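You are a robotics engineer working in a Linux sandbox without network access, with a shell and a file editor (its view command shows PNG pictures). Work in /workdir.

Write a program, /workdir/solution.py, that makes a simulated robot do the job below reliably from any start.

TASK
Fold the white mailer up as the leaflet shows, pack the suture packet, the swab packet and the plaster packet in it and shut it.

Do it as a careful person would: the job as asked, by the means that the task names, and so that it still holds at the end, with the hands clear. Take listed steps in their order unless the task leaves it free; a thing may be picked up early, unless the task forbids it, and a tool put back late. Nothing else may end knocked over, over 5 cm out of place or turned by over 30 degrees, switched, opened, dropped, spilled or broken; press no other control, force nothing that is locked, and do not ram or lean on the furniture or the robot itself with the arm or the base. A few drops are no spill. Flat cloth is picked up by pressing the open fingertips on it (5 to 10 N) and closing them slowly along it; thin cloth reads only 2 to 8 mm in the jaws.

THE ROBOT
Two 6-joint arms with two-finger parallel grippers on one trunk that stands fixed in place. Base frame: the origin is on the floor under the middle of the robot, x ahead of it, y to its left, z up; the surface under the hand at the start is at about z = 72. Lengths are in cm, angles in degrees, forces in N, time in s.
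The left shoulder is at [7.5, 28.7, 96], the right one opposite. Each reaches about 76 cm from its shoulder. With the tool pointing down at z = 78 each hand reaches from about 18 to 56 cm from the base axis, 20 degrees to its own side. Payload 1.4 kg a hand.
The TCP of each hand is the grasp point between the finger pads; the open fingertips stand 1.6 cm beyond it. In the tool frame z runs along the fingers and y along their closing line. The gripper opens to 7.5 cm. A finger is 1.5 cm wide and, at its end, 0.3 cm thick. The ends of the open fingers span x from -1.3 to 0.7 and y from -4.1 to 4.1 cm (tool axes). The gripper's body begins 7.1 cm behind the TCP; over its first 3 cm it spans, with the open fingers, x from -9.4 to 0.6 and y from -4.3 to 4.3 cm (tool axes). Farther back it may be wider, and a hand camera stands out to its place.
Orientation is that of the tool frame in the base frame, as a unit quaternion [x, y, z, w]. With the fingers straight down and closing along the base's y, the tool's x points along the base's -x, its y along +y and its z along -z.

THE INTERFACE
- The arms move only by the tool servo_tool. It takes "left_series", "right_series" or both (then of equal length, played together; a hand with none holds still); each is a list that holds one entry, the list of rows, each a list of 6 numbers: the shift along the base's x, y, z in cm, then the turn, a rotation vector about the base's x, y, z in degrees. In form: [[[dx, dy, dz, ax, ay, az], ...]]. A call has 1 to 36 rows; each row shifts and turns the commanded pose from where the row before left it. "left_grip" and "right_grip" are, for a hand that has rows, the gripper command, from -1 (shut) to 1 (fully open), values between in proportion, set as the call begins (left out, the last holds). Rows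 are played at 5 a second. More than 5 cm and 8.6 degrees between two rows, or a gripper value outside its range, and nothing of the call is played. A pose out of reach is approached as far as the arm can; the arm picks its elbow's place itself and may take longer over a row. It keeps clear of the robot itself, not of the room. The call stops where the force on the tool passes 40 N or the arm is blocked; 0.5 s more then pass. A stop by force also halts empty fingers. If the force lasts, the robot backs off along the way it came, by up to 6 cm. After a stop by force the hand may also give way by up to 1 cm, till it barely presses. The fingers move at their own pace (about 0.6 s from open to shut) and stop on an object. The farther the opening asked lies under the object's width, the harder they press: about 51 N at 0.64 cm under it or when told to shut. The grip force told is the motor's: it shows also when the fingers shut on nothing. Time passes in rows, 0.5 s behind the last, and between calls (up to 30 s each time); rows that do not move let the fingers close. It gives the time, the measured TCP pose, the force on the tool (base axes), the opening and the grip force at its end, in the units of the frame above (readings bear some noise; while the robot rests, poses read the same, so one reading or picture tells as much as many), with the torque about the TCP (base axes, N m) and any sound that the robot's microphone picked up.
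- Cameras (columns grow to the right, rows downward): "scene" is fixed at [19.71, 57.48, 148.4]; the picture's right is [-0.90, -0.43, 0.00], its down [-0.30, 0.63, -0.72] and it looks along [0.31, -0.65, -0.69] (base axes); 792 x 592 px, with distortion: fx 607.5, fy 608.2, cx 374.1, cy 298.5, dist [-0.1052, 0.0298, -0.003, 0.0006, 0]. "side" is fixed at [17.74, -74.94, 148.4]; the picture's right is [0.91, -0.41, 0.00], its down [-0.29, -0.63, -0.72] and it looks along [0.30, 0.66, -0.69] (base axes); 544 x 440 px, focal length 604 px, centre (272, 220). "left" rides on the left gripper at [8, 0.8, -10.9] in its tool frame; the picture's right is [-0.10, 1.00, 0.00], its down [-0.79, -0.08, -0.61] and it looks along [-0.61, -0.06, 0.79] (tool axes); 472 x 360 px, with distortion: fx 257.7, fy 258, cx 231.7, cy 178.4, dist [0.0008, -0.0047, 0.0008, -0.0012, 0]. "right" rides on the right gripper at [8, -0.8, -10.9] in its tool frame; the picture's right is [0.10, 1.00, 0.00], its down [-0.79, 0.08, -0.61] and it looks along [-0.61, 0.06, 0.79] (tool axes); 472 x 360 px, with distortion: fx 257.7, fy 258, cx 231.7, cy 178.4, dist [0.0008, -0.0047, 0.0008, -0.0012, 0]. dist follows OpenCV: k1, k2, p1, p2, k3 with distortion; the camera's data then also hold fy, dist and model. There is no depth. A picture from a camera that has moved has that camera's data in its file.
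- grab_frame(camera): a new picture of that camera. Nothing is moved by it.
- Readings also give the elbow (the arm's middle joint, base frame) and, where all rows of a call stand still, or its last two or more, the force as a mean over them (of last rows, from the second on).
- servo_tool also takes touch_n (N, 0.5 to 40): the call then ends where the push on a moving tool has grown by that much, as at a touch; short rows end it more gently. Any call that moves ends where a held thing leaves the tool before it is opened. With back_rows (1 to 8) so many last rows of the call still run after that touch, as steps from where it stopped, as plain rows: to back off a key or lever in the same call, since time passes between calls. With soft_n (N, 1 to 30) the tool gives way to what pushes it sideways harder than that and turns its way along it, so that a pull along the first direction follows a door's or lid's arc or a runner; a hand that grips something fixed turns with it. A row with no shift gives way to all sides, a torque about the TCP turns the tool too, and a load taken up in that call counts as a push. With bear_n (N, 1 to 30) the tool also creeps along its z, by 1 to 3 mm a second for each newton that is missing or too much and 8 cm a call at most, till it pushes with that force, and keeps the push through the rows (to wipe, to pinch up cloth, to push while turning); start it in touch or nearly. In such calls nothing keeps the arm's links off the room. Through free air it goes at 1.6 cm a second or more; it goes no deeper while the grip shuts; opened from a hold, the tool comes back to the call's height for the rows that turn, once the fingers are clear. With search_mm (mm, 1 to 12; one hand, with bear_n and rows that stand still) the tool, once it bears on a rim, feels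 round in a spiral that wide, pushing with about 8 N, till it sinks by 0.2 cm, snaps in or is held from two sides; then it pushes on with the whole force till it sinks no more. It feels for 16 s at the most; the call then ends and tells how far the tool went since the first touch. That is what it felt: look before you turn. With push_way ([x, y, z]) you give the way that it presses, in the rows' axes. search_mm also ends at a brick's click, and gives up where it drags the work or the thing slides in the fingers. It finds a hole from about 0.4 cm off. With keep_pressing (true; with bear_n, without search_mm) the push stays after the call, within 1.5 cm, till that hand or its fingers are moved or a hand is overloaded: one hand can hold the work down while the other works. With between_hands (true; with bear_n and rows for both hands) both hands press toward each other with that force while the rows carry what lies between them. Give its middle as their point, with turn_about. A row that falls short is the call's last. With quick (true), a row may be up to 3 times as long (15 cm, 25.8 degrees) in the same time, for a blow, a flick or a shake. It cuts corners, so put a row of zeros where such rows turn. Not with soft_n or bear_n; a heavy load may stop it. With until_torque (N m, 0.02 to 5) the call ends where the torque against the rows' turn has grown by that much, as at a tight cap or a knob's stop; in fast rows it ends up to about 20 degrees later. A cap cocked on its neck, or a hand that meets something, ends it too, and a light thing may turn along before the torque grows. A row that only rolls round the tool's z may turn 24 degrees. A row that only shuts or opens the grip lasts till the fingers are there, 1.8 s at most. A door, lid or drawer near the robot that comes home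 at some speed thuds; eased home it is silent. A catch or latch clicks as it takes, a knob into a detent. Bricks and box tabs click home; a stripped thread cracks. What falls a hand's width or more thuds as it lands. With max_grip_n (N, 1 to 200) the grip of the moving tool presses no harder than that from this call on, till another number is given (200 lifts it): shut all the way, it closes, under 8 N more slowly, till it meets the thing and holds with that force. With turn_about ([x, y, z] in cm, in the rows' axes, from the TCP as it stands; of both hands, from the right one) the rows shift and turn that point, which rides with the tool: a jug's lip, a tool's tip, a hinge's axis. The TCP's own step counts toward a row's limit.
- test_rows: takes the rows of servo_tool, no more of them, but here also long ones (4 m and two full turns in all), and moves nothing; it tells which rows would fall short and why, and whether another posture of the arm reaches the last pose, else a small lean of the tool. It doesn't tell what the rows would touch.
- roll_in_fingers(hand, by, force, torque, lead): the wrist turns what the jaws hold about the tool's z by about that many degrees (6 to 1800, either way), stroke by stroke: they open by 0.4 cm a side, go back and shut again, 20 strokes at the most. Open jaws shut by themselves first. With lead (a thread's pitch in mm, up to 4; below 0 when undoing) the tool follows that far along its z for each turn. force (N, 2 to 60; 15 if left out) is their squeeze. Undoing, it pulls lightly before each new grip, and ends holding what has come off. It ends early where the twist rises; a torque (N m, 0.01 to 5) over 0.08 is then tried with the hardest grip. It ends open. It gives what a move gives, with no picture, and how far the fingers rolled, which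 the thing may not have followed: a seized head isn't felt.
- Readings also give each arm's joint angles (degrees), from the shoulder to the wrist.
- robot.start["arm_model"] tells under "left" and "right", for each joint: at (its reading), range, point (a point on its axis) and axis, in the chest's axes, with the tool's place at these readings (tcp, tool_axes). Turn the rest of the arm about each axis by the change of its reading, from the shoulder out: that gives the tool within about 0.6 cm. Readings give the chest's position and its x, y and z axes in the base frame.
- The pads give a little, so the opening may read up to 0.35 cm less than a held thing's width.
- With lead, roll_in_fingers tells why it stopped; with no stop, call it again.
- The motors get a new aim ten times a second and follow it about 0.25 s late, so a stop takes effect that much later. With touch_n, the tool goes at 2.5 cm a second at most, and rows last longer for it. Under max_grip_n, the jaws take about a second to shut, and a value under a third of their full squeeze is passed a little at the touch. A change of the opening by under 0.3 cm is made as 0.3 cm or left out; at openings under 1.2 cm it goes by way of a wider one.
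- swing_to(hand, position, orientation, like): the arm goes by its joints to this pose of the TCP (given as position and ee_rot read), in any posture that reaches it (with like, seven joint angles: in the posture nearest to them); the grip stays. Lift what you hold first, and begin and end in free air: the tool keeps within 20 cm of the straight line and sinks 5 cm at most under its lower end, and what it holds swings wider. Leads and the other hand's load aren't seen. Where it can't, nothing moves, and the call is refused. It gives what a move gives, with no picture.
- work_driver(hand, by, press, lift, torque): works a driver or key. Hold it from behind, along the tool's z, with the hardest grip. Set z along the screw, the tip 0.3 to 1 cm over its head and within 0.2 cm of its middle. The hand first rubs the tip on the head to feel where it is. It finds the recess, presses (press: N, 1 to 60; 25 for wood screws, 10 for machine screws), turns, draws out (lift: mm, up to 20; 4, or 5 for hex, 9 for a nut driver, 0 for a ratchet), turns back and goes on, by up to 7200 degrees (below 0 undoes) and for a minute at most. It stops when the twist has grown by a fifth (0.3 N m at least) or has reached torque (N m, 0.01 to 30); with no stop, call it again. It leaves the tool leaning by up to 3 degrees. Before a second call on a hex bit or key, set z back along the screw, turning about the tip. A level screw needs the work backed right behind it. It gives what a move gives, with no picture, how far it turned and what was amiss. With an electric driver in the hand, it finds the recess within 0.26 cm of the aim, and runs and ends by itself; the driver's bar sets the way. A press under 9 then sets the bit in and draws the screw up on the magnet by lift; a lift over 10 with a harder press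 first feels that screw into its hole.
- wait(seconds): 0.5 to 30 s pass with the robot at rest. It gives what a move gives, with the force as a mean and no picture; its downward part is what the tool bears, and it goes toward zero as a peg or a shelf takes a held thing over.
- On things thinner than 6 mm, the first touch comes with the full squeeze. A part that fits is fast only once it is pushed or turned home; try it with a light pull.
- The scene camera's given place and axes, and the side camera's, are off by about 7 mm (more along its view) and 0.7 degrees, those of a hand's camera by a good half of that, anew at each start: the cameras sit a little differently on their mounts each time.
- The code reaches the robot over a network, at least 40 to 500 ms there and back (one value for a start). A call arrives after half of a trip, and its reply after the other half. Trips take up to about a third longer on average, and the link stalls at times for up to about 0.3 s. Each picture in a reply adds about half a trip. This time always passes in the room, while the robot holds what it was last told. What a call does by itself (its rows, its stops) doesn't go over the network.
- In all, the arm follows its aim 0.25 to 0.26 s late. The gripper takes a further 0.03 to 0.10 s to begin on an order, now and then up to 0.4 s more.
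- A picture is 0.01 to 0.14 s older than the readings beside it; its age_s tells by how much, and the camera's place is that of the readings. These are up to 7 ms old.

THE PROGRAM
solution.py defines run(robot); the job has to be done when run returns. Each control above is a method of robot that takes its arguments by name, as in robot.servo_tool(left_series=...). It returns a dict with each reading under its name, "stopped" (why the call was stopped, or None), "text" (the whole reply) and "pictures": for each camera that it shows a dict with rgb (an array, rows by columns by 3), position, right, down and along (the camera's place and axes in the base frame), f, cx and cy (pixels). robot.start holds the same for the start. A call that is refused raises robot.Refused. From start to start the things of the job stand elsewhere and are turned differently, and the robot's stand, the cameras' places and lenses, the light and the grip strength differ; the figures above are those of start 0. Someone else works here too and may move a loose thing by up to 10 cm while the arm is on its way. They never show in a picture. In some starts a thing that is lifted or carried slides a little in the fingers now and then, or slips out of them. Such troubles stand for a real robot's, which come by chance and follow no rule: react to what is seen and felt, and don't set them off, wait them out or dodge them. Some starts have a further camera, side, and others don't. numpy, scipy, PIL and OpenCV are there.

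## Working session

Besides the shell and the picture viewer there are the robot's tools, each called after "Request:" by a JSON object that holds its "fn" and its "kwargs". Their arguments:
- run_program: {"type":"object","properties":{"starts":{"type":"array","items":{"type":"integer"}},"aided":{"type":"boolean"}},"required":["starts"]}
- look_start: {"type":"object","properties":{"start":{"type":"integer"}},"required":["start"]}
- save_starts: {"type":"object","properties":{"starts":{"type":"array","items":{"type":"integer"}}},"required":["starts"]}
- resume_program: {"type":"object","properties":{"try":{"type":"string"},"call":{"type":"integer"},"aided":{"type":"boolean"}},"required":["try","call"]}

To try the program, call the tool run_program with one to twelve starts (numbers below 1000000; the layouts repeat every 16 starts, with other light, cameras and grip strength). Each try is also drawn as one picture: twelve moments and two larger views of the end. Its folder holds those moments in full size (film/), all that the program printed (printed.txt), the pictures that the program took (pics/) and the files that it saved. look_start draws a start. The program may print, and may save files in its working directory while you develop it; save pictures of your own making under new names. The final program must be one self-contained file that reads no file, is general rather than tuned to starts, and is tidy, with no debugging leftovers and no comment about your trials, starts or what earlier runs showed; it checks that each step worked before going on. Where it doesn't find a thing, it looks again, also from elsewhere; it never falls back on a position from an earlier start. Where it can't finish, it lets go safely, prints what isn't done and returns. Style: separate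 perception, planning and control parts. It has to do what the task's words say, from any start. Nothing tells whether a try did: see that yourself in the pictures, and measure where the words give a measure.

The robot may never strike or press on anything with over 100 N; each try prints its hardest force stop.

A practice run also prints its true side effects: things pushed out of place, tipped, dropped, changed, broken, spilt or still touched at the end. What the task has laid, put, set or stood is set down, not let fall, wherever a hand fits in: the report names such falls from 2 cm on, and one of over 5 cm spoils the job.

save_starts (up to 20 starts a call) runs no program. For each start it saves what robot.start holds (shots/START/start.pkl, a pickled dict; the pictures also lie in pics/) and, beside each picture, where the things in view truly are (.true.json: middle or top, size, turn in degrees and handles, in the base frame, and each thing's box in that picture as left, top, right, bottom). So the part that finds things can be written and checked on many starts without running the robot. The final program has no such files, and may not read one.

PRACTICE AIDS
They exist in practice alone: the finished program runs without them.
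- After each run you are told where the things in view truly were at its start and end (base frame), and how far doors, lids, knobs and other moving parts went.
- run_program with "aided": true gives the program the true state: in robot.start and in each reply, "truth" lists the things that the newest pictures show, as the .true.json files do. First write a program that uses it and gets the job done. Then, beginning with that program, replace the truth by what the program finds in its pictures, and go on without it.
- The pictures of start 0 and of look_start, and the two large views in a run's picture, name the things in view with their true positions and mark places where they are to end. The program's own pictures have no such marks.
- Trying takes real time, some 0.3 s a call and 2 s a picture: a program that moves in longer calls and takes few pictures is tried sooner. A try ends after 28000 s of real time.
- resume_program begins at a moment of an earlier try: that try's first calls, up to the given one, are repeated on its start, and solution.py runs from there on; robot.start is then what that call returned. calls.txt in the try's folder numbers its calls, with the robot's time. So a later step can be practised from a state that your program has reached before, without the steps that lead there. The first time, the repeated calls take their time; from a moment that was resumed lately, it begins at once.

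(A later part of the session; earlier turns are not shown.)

```bash
cd /workdir; ls; ls src dev; wc -l src/*
```

```text
build.py
dev
pics
runs
shots
solution.py
src
start0
tmp
tools_mosaic.py
dev:
__pycache__
cal_extract.py
cal_fit.py
ck.py
dry.py
e1.py
e2.py
e3.py
e4.py
e5.py
e6.py
e7.py
flatfit.py
gen_cal.py
gen_guard.py
geo.py
hist.py
hooks.py
hooks_old.py
kin.py
kinbot.py
lg.sh
lib.py
load.py
mos.py
peek.py
rect.py
resume.txt
rows.py
sim.py
st.sh
tape.py
views.py
vw.py

src:
00_head.py
10_model.py
20_arm.py
30_see.py
35_table.py
40_plan.py
50_ctl.py
60_moves.py
70_job.py
   71 src/00_head.py
  125 src/10_model.py
  150 src/20_arm.py
  237 src/30_see.py
  114 src/35_table.py
  228 src/40_plan.py
  178 src/50_ctl.py
  370 src/60_moves.py
  313 src/70_job.py
 1786 total
```

```bash
cd /workdir; cat src/00_head* src/10_model* src/20_arm*
```

```text
"""Folds the white mailer up, packs the three packets in it and shuts it.

Lengths are in cm, angles in degrees, forces in N. The mailer's own frame has its origin on the
table under the middle of its floor, u toward the lid, v to the left of that and z up.
"""
import re
from contextlib import contextmanager, suppress
from dataclasses import dataclass, field, replace

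import cv2
import numpy as np
from scipy.ndimage import map_coordinates
from scipy.optimize import least_squares
from scipy.spatial.transform import Rotation

TABLE_Z = 72.0
SIDES = LEFT, RIGHT = 1, -1
SIDE_NAME = {LEFT: "left", RIGHT: "right"}


class Trouble(Exception):
    """A step did not go as planned."""


class GiveUp(Exception):
    """A step has failed too often."""


# ======================================================================================
# Geometry
# ======================================================================================

def unit(vector):
    vector = np.asarray(vector, float)
    return vector / np.linalg.norm(vector, axis=-1, keepdims=True)


def cross_matrix(a):
    return np.array([[0, -a[2], a[1]], [a[2], 0, -a[0]], [-a[1], a[0], 0]])


def rotation(rotvec):
    """Matrix of a rotation vector in degrees."""
    return cv2.Rodrigues(np.radians(np.asarray(rotvec, float)))[0]


def rotvec_of(matrix):
    return np.degrees(Rotation.from_matrix(matrix).as_rotvec())


def about_z(angle):
    return rotation([0, 0, angle])


def cosd(angle):
    return np.cos(np.radians(angle))


def sind(angle):
    return np.sin(np.radians(angle))


def wrapped(angle, period=360):
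    return (angle + period / 2) % period - period / 2


def steps(first, last, most):
    """Evenly spaced values from first to last, no more than `most` apart."""
    return np.linspace(first, last, int(np.ceil(abs(last - first) / most)) + 1)


# ======================================================================================
# The mailer: panels joined by creases
# ======================================================================================

CARD = 0.3
HALF_DEPTH, HALF_WIDTH, HEIGHT = 5.4, 9.32, 6.32
LID_DEPTH = 10.48


@dataclass
class Panel:
    parent: str
    crease: tuple       # a point (u, v) of the crease that joins it to its parent, on the flat blank
    axis: tuple         # direction (u, v) about which it folds up
    outline: list       # convex outline on the flat blank


def rectangle(u0, u1, v0, v1):
    return [(u0, v0), (u1, v0), (u1, v1), (u0, v1)]


def part(side, name):
    return f"{SIDE_NAME[side]} {name}"


def make_panels():
    tuck = [(22.2, 7.9), (25.9, 7.85), (26.9, 7.55), (27.6, 6.85), (27.9, 5.85)]
    ear = [(5.85, 9.0), (5.85, 13.7), (6.2, 14.1), (9.95, 14.1), (11.35, 11.7), (11.4, 9.0)]
    wing = [(11.9, 8.25), (12.6, 10.3), (14.2, 12.3), (16.4, 13.75), (19.6, 13.75), (21.45, 8.25)]
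    panels = {
        "floor": Panel("", (0, 0), (0, 0), rectangle(-5.4, 5.4, -9.32, 9.32)),
        "front wall": Panel("floor", (-5.4, 0), (0, 1), rectangle(-11.7, -5.4, -9.1, 9.1)),
        "back wall": Panel("floor", (5.4, 0), (0, -1), rectangle(5.4, 11.72, -9.1, 9.1)),
        "lid": Panel("back wall", (11.72, 0), (0, -1), rectangle(11.72, 22.2, -8.35, 8.35)),
        "tuck flap": Panel("lid", (22.2, 0), (0, -1), [(u, -v) for u, v in tuck] + tuck[::-1]),
    }
    for side in (LEFT, RIGHT):
        for name, parent, crease, outline in (
                ("front ear", "front wall", 9.0, [(-u, v) for u, v in ear]),
                ("back ear", "back wall", 9.0, ear),
                ("outer wall", "floor", 9.32, rectangle(-5.52, 5.52, 9.32, 15.64)),
                ("wall top", part(side, "outer wall"), 15.64, rectangle(-5.15, 5.15, 15.64, 16.3)),
                ("inner wall", part(side, "wall top"), 16.3,
                 [(-5.15, 16.3), (5.15, 16.3), (4.85, 22.5), (-4.85, 22.5)]),
                ("lid wing", "lid", 8.25, wing)):
            panels[part(side, name)] = Panel(parent, (0, side * crease), (side, 0),
                                             [(u, side * v) for u, v in outline])
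    for panel in panels.values():
        outline = np.array(panel.outline, float)
        turns_left = cv2.contourArea(np.float32(outline), oriented=True) > 0
        panel.outline = outline if turns_left else outline[::-1]
    return panels


PANELS = make_panels()
CREASES = [name for name in PANELS if name != "floor"]


@dataclass
class Mailer:
    """Where the mailer lies and how far each crease is folded."""
    x: float
    y: float
    yaw: float
    folds: dict = field(default_factory=lambda: dict.fromkeys(CREASES, 0.0))

    @property
    def origin(self):
        return np.array([self.x, self.y, TABLE_Z])

    @property
    def pose(self):
        return np.array([self.x, self.y, self.yaw])

    def moved_to(self, x, y, yaw):
        return replace(self, x=x, y=y, yaw=yaw)

    def bend(self, side):
        """How far a side's inner wall is turned against its outer wall."""
        return self.folds[part(side, "wall top")] + self.folds[part(side, "inner wall")]

    def with_folds(self, folds):
        return replace(self, folds={**self.folds, **folds})

    def panel_frames(self):
        """For each panel, the turn and shift that take it from the flat blank to where it is."""
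        frames = {"floor": (about_z(self.yaw), self.origin)}
        for name in CREASES:
            panel = PANELS[name]
            turn = rotation(np.array([*panel.axis, 0]) * self.folds[name])
            pivot = np.array([*panel.crease, CARD / 2])
            parent_turn, parent_shift = frames[panel.parent]
            frames[name] = parent_turn @ turn, parent_turn @ (pivot - turn @ pivot) + parent_shift
        return frames

    def corners(self):
        """The corners of each panel, in the base frame."""
        return [np.c_[PANELS[name].outline, np.zeros(len(PANELS[name].outline))] @ turn.T + shift
                for name, (turn, shift) in self.panel_frames().items()]


PACKET_HEIGHT = 1.6


@dataclass
class Packet:
    name: str
    length: float
    width: float
    hue: float          # of its carton, in degrees
    x: float = 0.0
    y: float = 0.0
    yaw: float = 0.0    # of its length
    level: float = 0.0  # of its underside, above the table

    def corners(self, margin=0.0):
        half = self.length / 2 + margin, self.width / 2 + margin
        return np.array([(u, v, self.level + z) for z in (0, PACKET_HEIGHT) for u, v in rectangle(
            -half[0], half[0], -half[1], half[1])]) @ about_z(self.yaw).T + [self.x, self.y, TABLE_Z]


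PACKETS = (Packet("suture packet", 9.5, 4.8, 54), Packet("swab packet", 7.0, 5.4, 215),
           Packet("plaster packet", 8.5, 4.2, 357))


# ======================================================================================
# The arms: kinematics, and how the true pose differs from the one that is read
# ======================================================================================

JOINTS = [0, 1, 3, 4, 5, 6]                                     # of the seven that are listed
STIFFNESS = np.array([75, 80, 72, 13, 11, 9.0])                 # N m per rad
FRICTION_LAG = np.array([0.35, 1.16, 0.85, 0.77, 0.68, 0.7])    # reading behind the command
BACKLASH = np.array([0.17, 0.08, 0.03, 0.04, 0.11, 0.09])       # link behind the reading
SAG = np.array([0, 0.02, 0, 0.3, 1.3, 0.4])                     # reading off the command, deg per N m
FLEX = np.array([0, 0.04, -0.03, 0.5, 1.15, 0])                 # link off the reading, deg per N m
# Spread of what calibration finds: joint zeros, camera mount (shift, turn), arm foot (shift, turn).
CALIBRATION_SPREAD = np.repeat([0.8, 2.5, 0.3, 0.35, 1.2, 0.8], 3)
# Sections of a finger, from its end up: z, least and greatest x, and thickness, in the tool frame.
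FINGER = ((1.6, -0.85, 0.25, 0.24), (0, -2.2, 0.3, 0.6), (-2.7, -4.5, 0.45, 1.5), (-5.2, -9.2, 0.6, 2.35),
          (-7.1, -9.4, 0.6, 2.35))
HAND_CORNERS = np.array([(x, y, z) for x, y, z in ((9, 1.5, -10), (9.5, 1.5, -13), (-9.4, 6, -6), (0.6, 6, -6))
                         for y in (-y, y)])
BEAM_CORNER = 16, 87    # x and z of its upper front edge


def hand_shapes(opening):
    """Convex pieces of the fingers and the gripper's body, in the tool frame."""
    pieces = [[(x, way * (opening / 2 + y), z) for z, *xs, thickness in pair for x in xs for y in (0, thickness)]
              for way in (1, -1) for pair in zip(FINGER, FINGER[1:])]
    return np.array([*pieces, [(x, y, z) for x in (-9.4, 0.6) for y in (-4.3, 4.3) for z in (-7.1, -10)]])


class Arm:
    def __init__(self, start, side):
        model = start["arm_model"][SIDE_NAME[side]]
        chest, axes = np.array(start["chest position"]), np.array(start["chest axes"])
        self.home = np.array(model["at"])[JOINTS]
        self.limits = np.array(model["range"])[JOINTS].T
        self.points = np.array(model["point"])[JOINTS] @ axes + chest
        self.axes = unit(np.array(model["axis"])[JOINTS] @ axes)
        self.tcp = np.array(model["tcp"]) @ axes + chest
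        self.tool = Rotation.from_matrix((np.array(model["tool_axes"]) @ axes).T).as_matrix()
        self.errors = np.zeros(len(CALIBRATION_SPREAD))

    def chain(self, q):
        """TCP, tool axes, and a point and the direction of each joint's axis."""
        turn, shift, points, axes = np.eye(3), np.zeros(3), [], []
        for point, axis, angle in zip(self.points, self.axes, q - self.home):
            points.append(turn @ point + shift)
            axes.append(turn @ axis)
            turn = turn @ rotation(axis * angle)
            shift = points[-1] - turn @ point
        return turn @ self.tcp + shift, turn @ self.tool, np.array(points), np.array(axes)

    def pose(self, q):
        return self.chain(q)[:2]

    def solve(self, point, turn, q, at, limits):
        """Joint angles near q that bring the hand's point `at` to a pose; None if it is out of reach.

        Where a joint is at the end of its range, the hand may lean a little off the wanted turn.
        """
        low, high = limits + [[2], [-2]]
        for lever in (15, 1.5):
            for _ in range(25):
                tcp, tool, points, axes = self.chain(q)
                reached, twist = tcp + tool @ at, rotvec_of(turn @ tool.T)
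                error = np.r_[point - reached, lever * np.radians(twist)]
                if np.linalg.norm(error) < 0.01:
                    return q
                jacobian = np.vstack([np.cross(axes, reached - points).T, lever * axes.T])
                for _ in range(2):
                    step = np.degrees(jacobian.T @ np.linalg.solve(jacobian @ jacobian.T + 0.3 * np.eye(6), error))
                    jacobian[:, (q <= low) & (step < 0) | (q >= high) & (step > 0)] = 0
                q = np.clip(q + step * min(1, 25 / (np.abs(step).max() + 1e-9)), low, high)
                if np.abs(step).max() < 0.003:
                    break
        return q if np.linalg.norm(point - reached) < 0.2 and np.linalg.norm(twist) < 12 else None

    def torques(self, q, point, force):
        """What each joint bears when a force acts on the hand at a point."""
        _, _, points, axes = self.chain(q)
        return np.cross(axes, point - points) @ force / 100

    def weight_torques(self, q):
        tcp, tool, points, axes = self.chain(q)
        masses = ((1, 1.0, (points[1] + points[2]) / 2), (2, 1.1, (points[2] + points[3]) / 2),
                  (3, 0.5, 0.8 * points[3] + 0.2 * tcp), (5, 0.8, tcp + tool @ [-3, 0, -12]))
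        return sum(np.cross(axes, middle - points)[:, 2] * (np.arange(6) <= link) * -0.0981 * mass
                   for link, mass, middle in masses)

    def joint_errors(self, q, moving):
        return self.errors[:6] + FLEX * self.weight_torques(q) - BACKLASH * moving

    def true_pose(self, q, moving):
        """Where the TCP truly is at these readings; `moving` tells each joint's last direction."""
        tcp, tool = self.pose(q + self.joint_errors(q, moving))
        foot, tilt = self.points[0], rotation(self.errors[15:])
        return foot + self.errors[12:15] + tilt @ (tcp - foot), tilt @ tool

    def readings_for(self, point, turn, q, at):
        """Readings near q at which the hand's point `at` truly has this pose, backlash aside."""
        foot, tilt = self.points[0], rotation(self.errors[15:])
        errors = self.joint_errors(q, 0)
        found = self.solve(foot + tilt.T @ (point - foot - self.errors[12:15]), tilt.T @ turn, q + errors, at,
                           self.limits + errors)
        return None if found is None else found - errors

    def reaches(self, point, turn, at):
        """Whether the hand's point `at` gets to this pose with some reach to spare."""
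        point = point + 1.2 * unit(point - self.points[1])
        q = self.solve(point, turn, self.home, at, self.limits + [[4], [-4]])
        return q is not None and np.linalg.norm(rotvec_of(turn @ self.pose(q)[1].T)) < 1 and self.near_trunk(q) == 0

    def near_trunk(self, q):
        """How far the hand is too near to the beam that carries the arms."""
        tcp, tool = self.pose(q)
        x, _, z = (tcp + HAND_CORNERS @ tool.T).T
        return max(np.minimum(BEAM_CORNER[0] - x, BEAM_CORNER[1] - z).max() + 3, 0)

    def clear_of_trunk(self, q):
        tcp, tool = self.pose(q)
        found = self.solve(tcp + [self.near_trunk(q), 0, 0], tool, q, np.zeros(3), self.limits)
        return q if found is None else found

    def true_camera(self, view):
        """Place and axes (rows) of the hand's camera when it took this view."""
        tcp, tool = view.read_pose
        true_tcp, true_tool = self.true_pose(view.joints, view.moving)
        offset = tool.T @ (view.read_position - tcp) + self.errors[6:9]
        return true_tcp + true_tool @ offset, view.read_axes @ tool @ (true_tool @ rotation(self.errors[9:12])).T

    def calibrate(self, sightings):
        """Fits the arm's errors to (view, found camera place, found axes, covariance) of several views."""
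        for _ in range(4):
            normal, right = np.diag(CALIBRATION_SPREAD ** -2), -self.errors / CALIBRATION_SPREAD ** 2
            misfits = []
            for view, position, axes, covariance in sightings:
                expected, expected_axes = self.true_camera(view)
                misfit = np.r_[position - expected, rotvec_of(axes.T @ expected_axes)]
                _, tool, points, joint_axes = self.chain(view.joints)
                by_joints = np.vstack([np.radians(np.cross(joint_axes, expected - points).T), joint_axes.T])
                by_foot = np.eye(6)
                by_foot[:3, 3:] = -np.radians(cross_matrix(expected - points[0]))
                jacobian = np.hstack([by_joints, np.kron(np.eye(2), tool), by_foot])
                weight = np.linalg.inv(covariance + 0.1 ** 2 * by_joints @ by_joints.T + 0.03 ** 2 * np.eye(6))
                misfits.append(np.sqrt(misfit @ weight @ misfit / 6))
                if self.errors.any():
                    weight = weight / (1 + (misfits[-1] / 3) ** 2)
                normal += jacobian.T @ weight @ jacobian
                right += jacobian.T @ weight @ misfit
            self.errors = self.errors + np.linalg.solve(normal, right)
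        return np.array(misfits)
```

```bash
cd /workdir; cat src/30_see* src/35_table*
```

```text
# ======================================================================================
# Perception: cameras, and the mailer's edges in their pictures
# ======================================================================================

class View:
    """A picture and its camera. A hand's view also keeps the arm's readings."""

    def __init__(self, picture):
        self.rgb = np.asarray(picture["rgb"])
        self.lens = np.array([[picture["f"], 0, picture["cx"]],
                              [0, picture.get("fy", picture["f"]), picture["cy"]], [0, 0, 1]])
        self.distortion = np.array(picture.get("dist", np.zeros(5)), float)
        self.position = self.read_position = np.array(picture["position"], float)
        self.axes = self.read_axes = unit([picture["right"], picture["down"], picture["along"]])
        self.read_pose = self.joints = self.moving = None
        self.grey = cv2.GaussianBlur(self.rgb.astype(np.float32).mean(2), (0, 0), 0.6)
        dark = cv2.GaussianBlur(self.grey, (0, 0), 2.5) < 0.3 * np.percentile(self.grey, 97)
        self.blocked = cv2.dilate(np.uint8(dark), np.ones((7, 7)))      # where the robot is in the way
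        self.hidden = np.zeros_like(self.blocked)                       # ... for certain

    def hide(self, shapes):
        """Marks the pixels behind these convex shapes."""
        for pixels in self.project(shapes):
            cv2.fillConvexPoly(self.hidden, cv2.convexHull(np.int32(pixels)), 1)
        self.hidden = cv2.dilate(self.hidden, np.ones((13, 13)))
        self.blocked |= self.hidden

    def project(self, points):
        local = (points - self.position) @ self.axes.T
        x, y = np.moveaxis(local[..., :2] / np.maximum(local[..., 2:], 0.5), -1, 0)
        k1, k2, p1, p2, _ = self.distortion
        r2 = np.minimum(x * x + y * y, 2)
        scale = 1 + k1 * r2 + k2 * r2 * r2
        bent = np.stack([x * scale + 2 * p1 * x * y + p2 * (r2 + 2 * x * x),
                         y * scale + 2 * p2 * x * y + p1 * (r2 + 2 * y * y)], -1)
        return bent * np.diag(self.lens)[:2] + self.lens[:2, 2]

    def rays(self, pixels):
        flat = cv2.undistortPoints(np.array(pixels, float).reshape(-1, 1, 2), self.lens, self.distortion)[:, 0]
        return np.c_[flat, np.ones(len(flat))] @ self.axes

    def onto_level(self, pixels, z):
        rays = self.rays(pixels)
        return self.position + rays * (z - self.position[2]) / rays[:, 2:]

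    def shows(self, pixels, margin=3):
        return ((pixels >= margin) & (pixels < np.array(self.grey.shape[::-1]) - 1 - margin)).all(-1)

    def move(self, change):
        self.position, self.axes = self.position + change[:3], self.axes @ rotation(change[3:]).T


def sampled(image, pixels, order=1):
    return map_coordinates(image, [pixels[..., 1], pixels[..., 0]], order=order, mode="nearest")


def edge_samples():
    """Points along all outlines of the flat blank: their panel, place and outward direction."""
    names, points, outward = [], [], []
    for name, panel in PANELS.items():
        for a, b in zip(panel.outline, np.roll(panel.outline, -1, 0)):
            length = np.linalg.norm(b - a)
            for share in (steps(0.3, length - 0.3, 0.45) / length if length > 0.9 else []):
                u, v = a + share * (b - a)
                on_notch, on_tab = u < -11.6 and abs(v) < 1.3, abs(v) > 22.4 and 1.7 < abs(u) < 4
                if not on_notch and not on_tab:
                    names.append(name)
                    points.append((u, v, CARD / 2))
                    outward.append(((b - a)[1] / length, (a - b)[0] / length, 0))
    return np.array([list(PANELS).index(name) for name in names]), np.array(points), np.array(outward)


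EDGE_PANEL, EDGE_POINT, EDGE_OUTWARD = edge_samples()


def carried_by(crease, name):
    return name == crease or name != "floor" and carried_by(crease, PANELS[name].parent)


CARRIED = np.array([[carried_by(crease, name) for crease in CREASES] for name in PANELS])


def first_hits(frames, eye, targets):
    """For rays from the eye through the targets: the first panel met (-1: none), and at what share of the way."""
    nearest, met = np.full(len(targets), np.inf), np.full(len(targets), -1)
    for index, (name, (turn, shift)) in enumerate(frames.items()):
        start, rays = (eye - shift) @ turn, (targets - eye) @ turn
        share = ((CARD if start[2] > CARD / 2 else 0) - start[2]) / np.where(rays[:, 2] == 0, 1e-9, rays[:, 2])
        spots, outline = start[:2] + share[:, None] * rays[:, :2], PANELS[name].outline
        inward = unit(np.roll(outline, -1, 0) - outline) @ [[0, 1], [-1, 0]]
        hit = (share > 0) & (share < nearest) & (spots @ inward.T > (outline * inward).sum(1) - 0.02).all(1)
        nearest[hit], met[hit] = share[hit], index
    return met, nearest


class Outline:
    """The edges of the mailer that a view should show."""

    def __init__(self, view, mailer):
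        frames = mailer.panel_frames()
        turns, shifts = (np.array(items) for items in zip(*frames.values()))
        turn, normal = turns[EDGE_PANEL], turns[EDGE_PANEL, :, 2]
        points = np.einsum("nij,nj->ni", turn, EDGE_POINT) + shifts[EDGE_PANEL]
        outward = np.einsum("nij,nj->ni", turn, EDGE_OUTWARD)
        facing = (unit(view.position - points) * normal).sum(1)
        points = points + np.sign(facing)[:, None] * normal * CARD / 2
        pixels = view.project(points)
        own, _ = first_hits(frames, view.position, points - 0.1 * outward)
        clear = (own == EDGE_PANEL) & (np.abs(facing) > 0.15) & view.shows(pixels)
        clear &= (points - view.position) @ view.axes[2] > 2
        self.on_table = np.ones(len(points), bool)
        for beyond in (0.25, 0.6):
            behind, _ = first_hits(frames, view.position, points + beyond * outward)
            clear &= (behind < 0) | (np.abs((turns[behind, :, 2] * normal).sum(1)) < cosd(30))
            self.on_table &= behind < 0
        along = view.project(points + 0.05 * np.cross(normal, outward)) - pixels
        across = along[clear] @ [[0, 1], [-1, 0]]
        across *= ((view.project(points + 0.05 * outward) - pixels)[clear] * across).sum(1, keepdims=True)
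        self.view, self.panel, self.on_table = view, EDGE_PANEL[clear], self.on_table[clear]
        self.points, self.pixels, self.across = points[clear], pixels[clear], unit(across + 1e-12)

    def contrast(self, offsets):
        """How much each point's surroundings look like its edge, at these offsets across it."""
        spots = self.pixels[:, None] + offsets[None, :, None] * self.across[:, None]
        inner, outer = (sampled(self.view.grey, spots + way * self.across[:, None]) for way in (-0.75, 0.75))
        drop = np.where(self.on_table[:, None], inner - outer, np.abs(inner - outer))
        return drop * (sampled(self.view.blocked, spots, 0) == 0) * (np.maximum(inner, outer) > 100)

    def match(self, span):
        """The offset of the likeliest edge within the span (px) from each point, and whether there is one."""
        offsets = np.arange(-span, span + 0.01, 0.25)
        contrast = self.contrast(offsets)
        best = (contrast * np.exp(-0.5 * (offsets / span) ** 2)).argmax(1)
        return offsets[best], contrast[np.arange(len(best)), best] > np.where(self.on_table, 12, 7)

    def gradients(self, mailer):
        """How the points move across their edges (px) with the mailer's place, its folds and the camera."""
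        by_point = np.stack([((self.view.project(self.points + 0.01 * axis) - self.pixels) * self.across).sum(1)
                             for axis in np.eye(3)], 1) / 0.01

        def by_turn(pivot):
            return np.radians(np.cross(self.points - pivot, by_point))

        frames, by_folds = mailer.panel_frames(), []
        for name in CREASES:
            (turn, shift), panel = frames[name], PANELS[name]
            by_folds.append(by_turn(turn @ [*panel.crease, CARD / 2] + shift) @ turn @ [*panel.axis, 0])
        return (np.c_[by_point[:, :2], by_turn(mailer.origin)[:, 2], np.transpose(by_folds) * CARRIED[self.panel]],
                -np.c_[by_point, by_turn(self.view.position)])


@dataclass
class Fit:
    mailer: Mailer
    support: np.ndarray     # for each panel, how many points of its edges were found
    expected: np.ndarray    # ... and how many should have been in sight
    covariance: np.ndarray  # of the place, the folds and each view's camera

    @property
    def share(self):
        return self.support.sum() / max(self.expected.sum(), 1)


def fit_edges(views, mailer, spans, place=(0, 0), folds=0, camera=(0, 0)):
    """Moves the mailer and the views' cameras, within these spreads, till the edges match the pictures."""
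    spread = np.r_[place[0], place[0], place[1], np.broadcast_to(folds, len(CREASES)),
                   np.tile(np.repeat(camera, 3), len(views))] + 1e-4
    own, change = 3 + len(CREASES), np.zeros(len(spread))
    for span in spans:
        rows, misses, support, expected = [], [], np.zeros(len(PANELS)), np.zeros(len(PANELS))
        for index, view in enumerate(views):
            outline = Outline(view, mailer)
            offsets, found = outline.match(span)
            row = np.zeros((len(offsets), len(spread)))
            row[:, :own], row[:, own + 6 * index:own + 6 * index + 6] = outline.gradients(mailer)
            rows.append(row[found])
            misses.append(offsets[found])
            np.add.at(support, outline.panel, found & (np.abs(offsets) < 1.3))
            np.add.at(expected, outline.panel, sampled(view.blocked, outline.pixels, 0) == 0)
        rows, misses, step = np.vstack(rows), np.concatenate(misses), np.zeros(len(spread))
        for scale in np.array([1, 0.5, 0.3, 0.2, 0.2]) * span:
            weights = 1 / (1 + ((misses - rows @ step) / scale) ** 2) / max(1, scale) ** 2
            covariance = np.linalg.inv(rows.T * weights @ rows + np.diag(spread ** -2))
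            step = covariance @ (rows.T @ (weights * misses) - change / spread ** 2)
        change += step
        mailer = Mailer(mailer.x + step[0], mailer.y + step[1], mailer.yaw + step[2],
                        {name: mailer.folds[name] + more for name, more in zip(CREASES, step[3:])})
        for view, move in zip(views, step[own:].reshape(-1, 6)):
            view.move(move)
    return Fit(mailer, support, expected, covariance)


def aim_roughly(view, mailer, reach=8):
    """Turns a view's camera, by up to `reach` about each axis, to where the mailer's outline fits best."""
    outline = Outline(view, mailer)
    pixels, across = outline.pixels[outline.on_table], outline.across[outline.on_table]
    smooth = cv2.GaussianBlur(view.grey, (0, 0), 3)
    slope = np.dstack(np.gradient(smooth)[::-1]) * (cv2.dilate(view.blocked, np.ones((9, 9))) == 0)[..., None]
    slope /= np.linalg.norm(slope, axis=2, keepdims=True) + 1.5
    rays = (outline.points[outline.on_table] - view.position) @ view.axes.T
    turns = np.array(np.meshgrid(steps(-reach, reach, 0.8), steps(-reach, reach, 0.8), steps(-reach, reach, 2)))
    turns = turns.reshape(3, -1).T
    turned = np.einsum("ni,kij->knj", rays, Rotation.from_rotvec(turns, degrees=True).as_matrix())
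    spots = np.rint(turned[..., :2] / turned[..., 2:] * view.lens[0, 0] + view.lens[:2, 2]).astype(int)
    inside = view.shows(spots)
    spots[~inside] = 0
    score = (-(slope[spots[..., 1], spots[..., 0]] * across).sum(2) * inside).sum(1)
    view.move(np.r_[0, 0, 0, turns[score.argmax()] @ view.axes])


def calibrate_arm(arm, views, blank):
    """Fits an arm's errors to its camera's views of the flat blank; tells how many views agree."""
    for rough in (True, False):
        sightings = []
        for view in views:
            view.position, view.axes = arm.true_camera(view)
            if rough:
                aim_roughly(view, blank)
            fit = fit_edges([view], blank, (16, 12, 8, 5, 3, 3) if rough else (8, 5, 3, 3), camera=(1.5, 4))
            if fit.share > 0.6 and fit.support.sum() > 50:
                sightings.append((view, view.position, view.axes, fit.covariance[-6:, -6:]))
        misfits = arm.calibrate(sightings)
    return np.count_nonzero(misfits < 3)


def calibrate_arms(arms, views, blank):
    """Calibrates both arms, whose feet also tell where the blank lies. Gives the blank, or None if views disagree."""
    for arm, own in zip(arms, views):
        arm.errors = np.zeros_like(arm.errors)
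        calibrate_arm(arm, own, blank)
    shift = np.mean([arm.errors[12:14] for arm in arms], 0)
    blank = blank.moved_to(*blank.pose - [*shift, 0])
    for arm in arms:
        arm.errors[12:14] -= shift
    return blank if min(calibrate_arm(arm, own, blank) for arm, own in zip(arms, views)) >= 5 else None


# ======================================================================================
# Perception: what lies on the table
# ======================================================================================

CELL = 0.5
MAP_X, MAP_Y = np.meshgrid(np.arange(0, 90, CELL), np.arange(-64, 64, CELL), indexing="ij")


def from_above(view, image):
    """An image of this view laid out on the table's map, and the cells that it shows."""
    pixels = view.project(np.dstack([MAP_X, MAP_Y, np.full_like(MAP_X, TABLE_Z)])).astype(np.float32)
    laid_out = cv2.remap(cv2.GaussianBlur(image, (0, 0), 1.2), pixels, None, cv2.INTER_LINEAR, borderMode=cv2.BORDER_REPLICATE)
    return laid_out, view.shows(pixels) & (sampled(view.hidden, pixels, 0) == 0)


def cells_under(shapes, margin=0.0):
    """The cells of the map within a margin of these convex shapes."""
    cells = np.zeros(MAP_X.shape, np.uint8)
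    for corners in shapes:
        hull = cv2.convexHull(np.int32(np.rint((corners[:, 1::-1] - [MAP_Y[0, 0], MAP_X[0, 0]]) / CELL)))
        cv2.fillConvexPoly(cells, hull, 1)
    return cv2.distanceTransform(1 - cells, cv2.DIST_L2, 3) * CELL <= margin


def find_blank(view):
    """The best fit of the flat blank anywhere on the table."""
    shade, seen = from_above(view, np.log(view.grey + 20))
    slope = np.array(np.gradient(cv2.GaussianBlur(shade, (0, 0), 1))) * seen
    slope = np.float32(slope / (np.linalg.norm(slope, axis=0) + 0.02))
    beyond = EDGE_POINT + 0.6 * EDGE_OUTWARD + [0, 0, TABLE_Z]
    outer = first_hits(Mailer(0, 0, 0).panel_frames(), np.array([0, 0, 1e4]), beyond)[0] < 0
    guesses = []
    for yaw in range(-180, 180, 3):
        cells = np.int32(np.rint(EDGE_POINT[outer] @ about_z(yaw).T / CELL)) + 60
        pattern = np.zeros((121, 121, 3), np.float32)
        np.add.at(pattern, (cells[:, 0], cells[:, 1]), -EDGE_OUTWARD[outer] @ about_z(yaw).T)
        score = sum(cv2.filter2D(slope[axis], -1, pattern[..., axis], borderType=cv2.BORDER_CONSTANT) for axis in (0, 1))
        guesses.append((score.max(), MAP_X.flat[score.argmax()], MAP_Y.flat[score.argmax()], yaw))
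    return fit_edges([view], Mailer(*max(guesses)[1:]), (8, 5, 3, 3), place=(2, 4))


def bare_table(views, blank):
    """The cells that some view shows as plain grey table."""
    around = cells_under(blank.corners(), 9) & ~cells_under(blank.corners(), 3) & (MAP_X > 34)
    bare = np.zeros(MAP_X.shape, bool)
    for view in views:
        colour, seen = from_above(view, np.log(view.rgb.astype(np.float32) + 20))
        plain = seen & (np.hypot(*np.gradient(colour, axis=(0, 1))).max(2) < 0.035)
        if np.count_nonzero(plain & around) > 200:
            tone = colour - np.median(colour[plain & around], 0)
            plain &= (np.ptp(tone, axis=2) < 0.12) & (np.abs(tone.mean(2)) < 0.35)
            bare |= cv2.morphologyEx(np.uint8(plain), cv2.MORPH_OPEN, np.ones((7, 7))) > 0
    return bare


def table_edge(view, blank):
    """How far ahead the table begins, if the view shows a long straight edge across the robot's front."""
    colour, seen = from_above(view, np.log(view.rgb.astype(np.float32) + 20))
    along_x, along_y = (np.abs(slope).max(2) for slope in np.gradient(colour, axis=(0, 1)))
    counted = seen & ~cells_under(blank.corners(), 2) & (np.abs(MAP_Y) < 45)
    marks = np.float32(counted & (along_x > 0.02) & (along_x > 2 * along_y))
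    edge = 0.0
    for slant in np.arange(-0.05, 0.051, 0.01):
        cells = np.dstack([(MAP_Y - MAP_Y[0, 0]), MAP_X + slant * MAP_Y]) / CELL
        found, looked = (sampled(np.float32(image), cells).sum(1) for image in (marks, counted))
        edge = max([edge, *MAP_X[(found > 0.6 * looked) & (found * CELL > 18) & (MAP_X[:, 0] < 40), 0]])
    return edge


def packet_colour(view, packet):
    hue, saturation, value = np.moveaxis(cv2.cvtColor(np.float32(view.rgb / 255), cv2.COLOR_RGB2HSV), 2, 0)
    return np.uint8((np.abs(wrapped(hue - packet.hue)) < 20) & (saturation > 0.33) & (saturation * value > 0.09))


def shows_inside(view, mailer, packet):
    """Whether a view from above shows the packet's colour within the box's walls."""
    pixels = np.argwhere(cv2.morphologyEx(packet_colour(view, packet), cv2.MORPH_OPEN, np.ones((3, 3))))[:, ::-1]
    if len(pixels) == 0:
        return False
    spots = (view.onto_level(pixels, TABLE_Z + packet.level + PACKET_HEIGHT) - mailer.origin) @ about_z(mailer.yaw)
    return np.count_nonzero((np.abs(spots[:, :2]) < [HALF_DEPTH, HALF_WIDTH]).all(1)) > 200


def find_packet(view, packet):
    """The packet where the view shows it best, and how far its outline is off there (cm); None if it isn't seen."""
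    coloured = packet_colour(view, packet)
    joined = cv2.morphologyEx(coloured, cv2.MORPH_CLOSE, np.ones((5, 5)))
    ways = np.array([cosd(np.arange(0, 360, 7.5)), sind(np.arange(0, 360, 7.5))])
    sightings = []
    for contour in cv2.findContours(joined, cv2.RETR_EXTERNAL, cv2.CHAIN_APPROX_SIMPLE)[0]:
        hull = cv2.convexHull(contour)[:, 0]
        if cv2.contourArea(hull) < 120 or view.rays(hull)[:, 2].max() > -0.1:
            continue
        spots = view.onto_level(hull, TABLE_Z + packet.level + PACKET_HEIGHT / 2)
        (x, y), size, angle = cv2.minAreaRect(np.float32(spots[:, :2]))
        if not (15 < x < 80 and abs(y) < 62 and 0.5 < size[0] * size[1] / packet.length / packet.width < 2.5):
            continue
        reach = (hull @ ways).max(0)
        scale = view.lens[0, 0] / np.linalg.norm(spots.mean(0) - view.position)

        def misses(place):
            corners = replace(packet, x=place[0], y=place[1], yaw=place[2]).corners()
            return ((view.project(corners) @ ways).max(0) - reach) / scale

        fit = min((least_squares(misses, [x, y, yaw], loss="soft_l1", f_scale=0.1) for yaw in (angle, angle + 90)),
                  key=lambda result: result.cost)
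        found = replace(packet, x=fit.x[0], y=fit.x[1], yaw=wrapped(fit.x[2], 180))
        label = view.project(found.corners(-1.3)[4:] * 0.5 + found.corners(-1.3)[[5, 6, 7, 4]] * 0.5)
        if view.shows(label).all() and sampled(coloured, label, 0).sum() < 3:
            sightings.append((np.sqrt(np.mean(fit.fun ** 2)), found))
    misfit, found = min(sightings, key=lambda sighting: sighting[0], default=(np.inf, None))
    return (found, misfit) if misfit < 0.8 else (None, np.inf)
```

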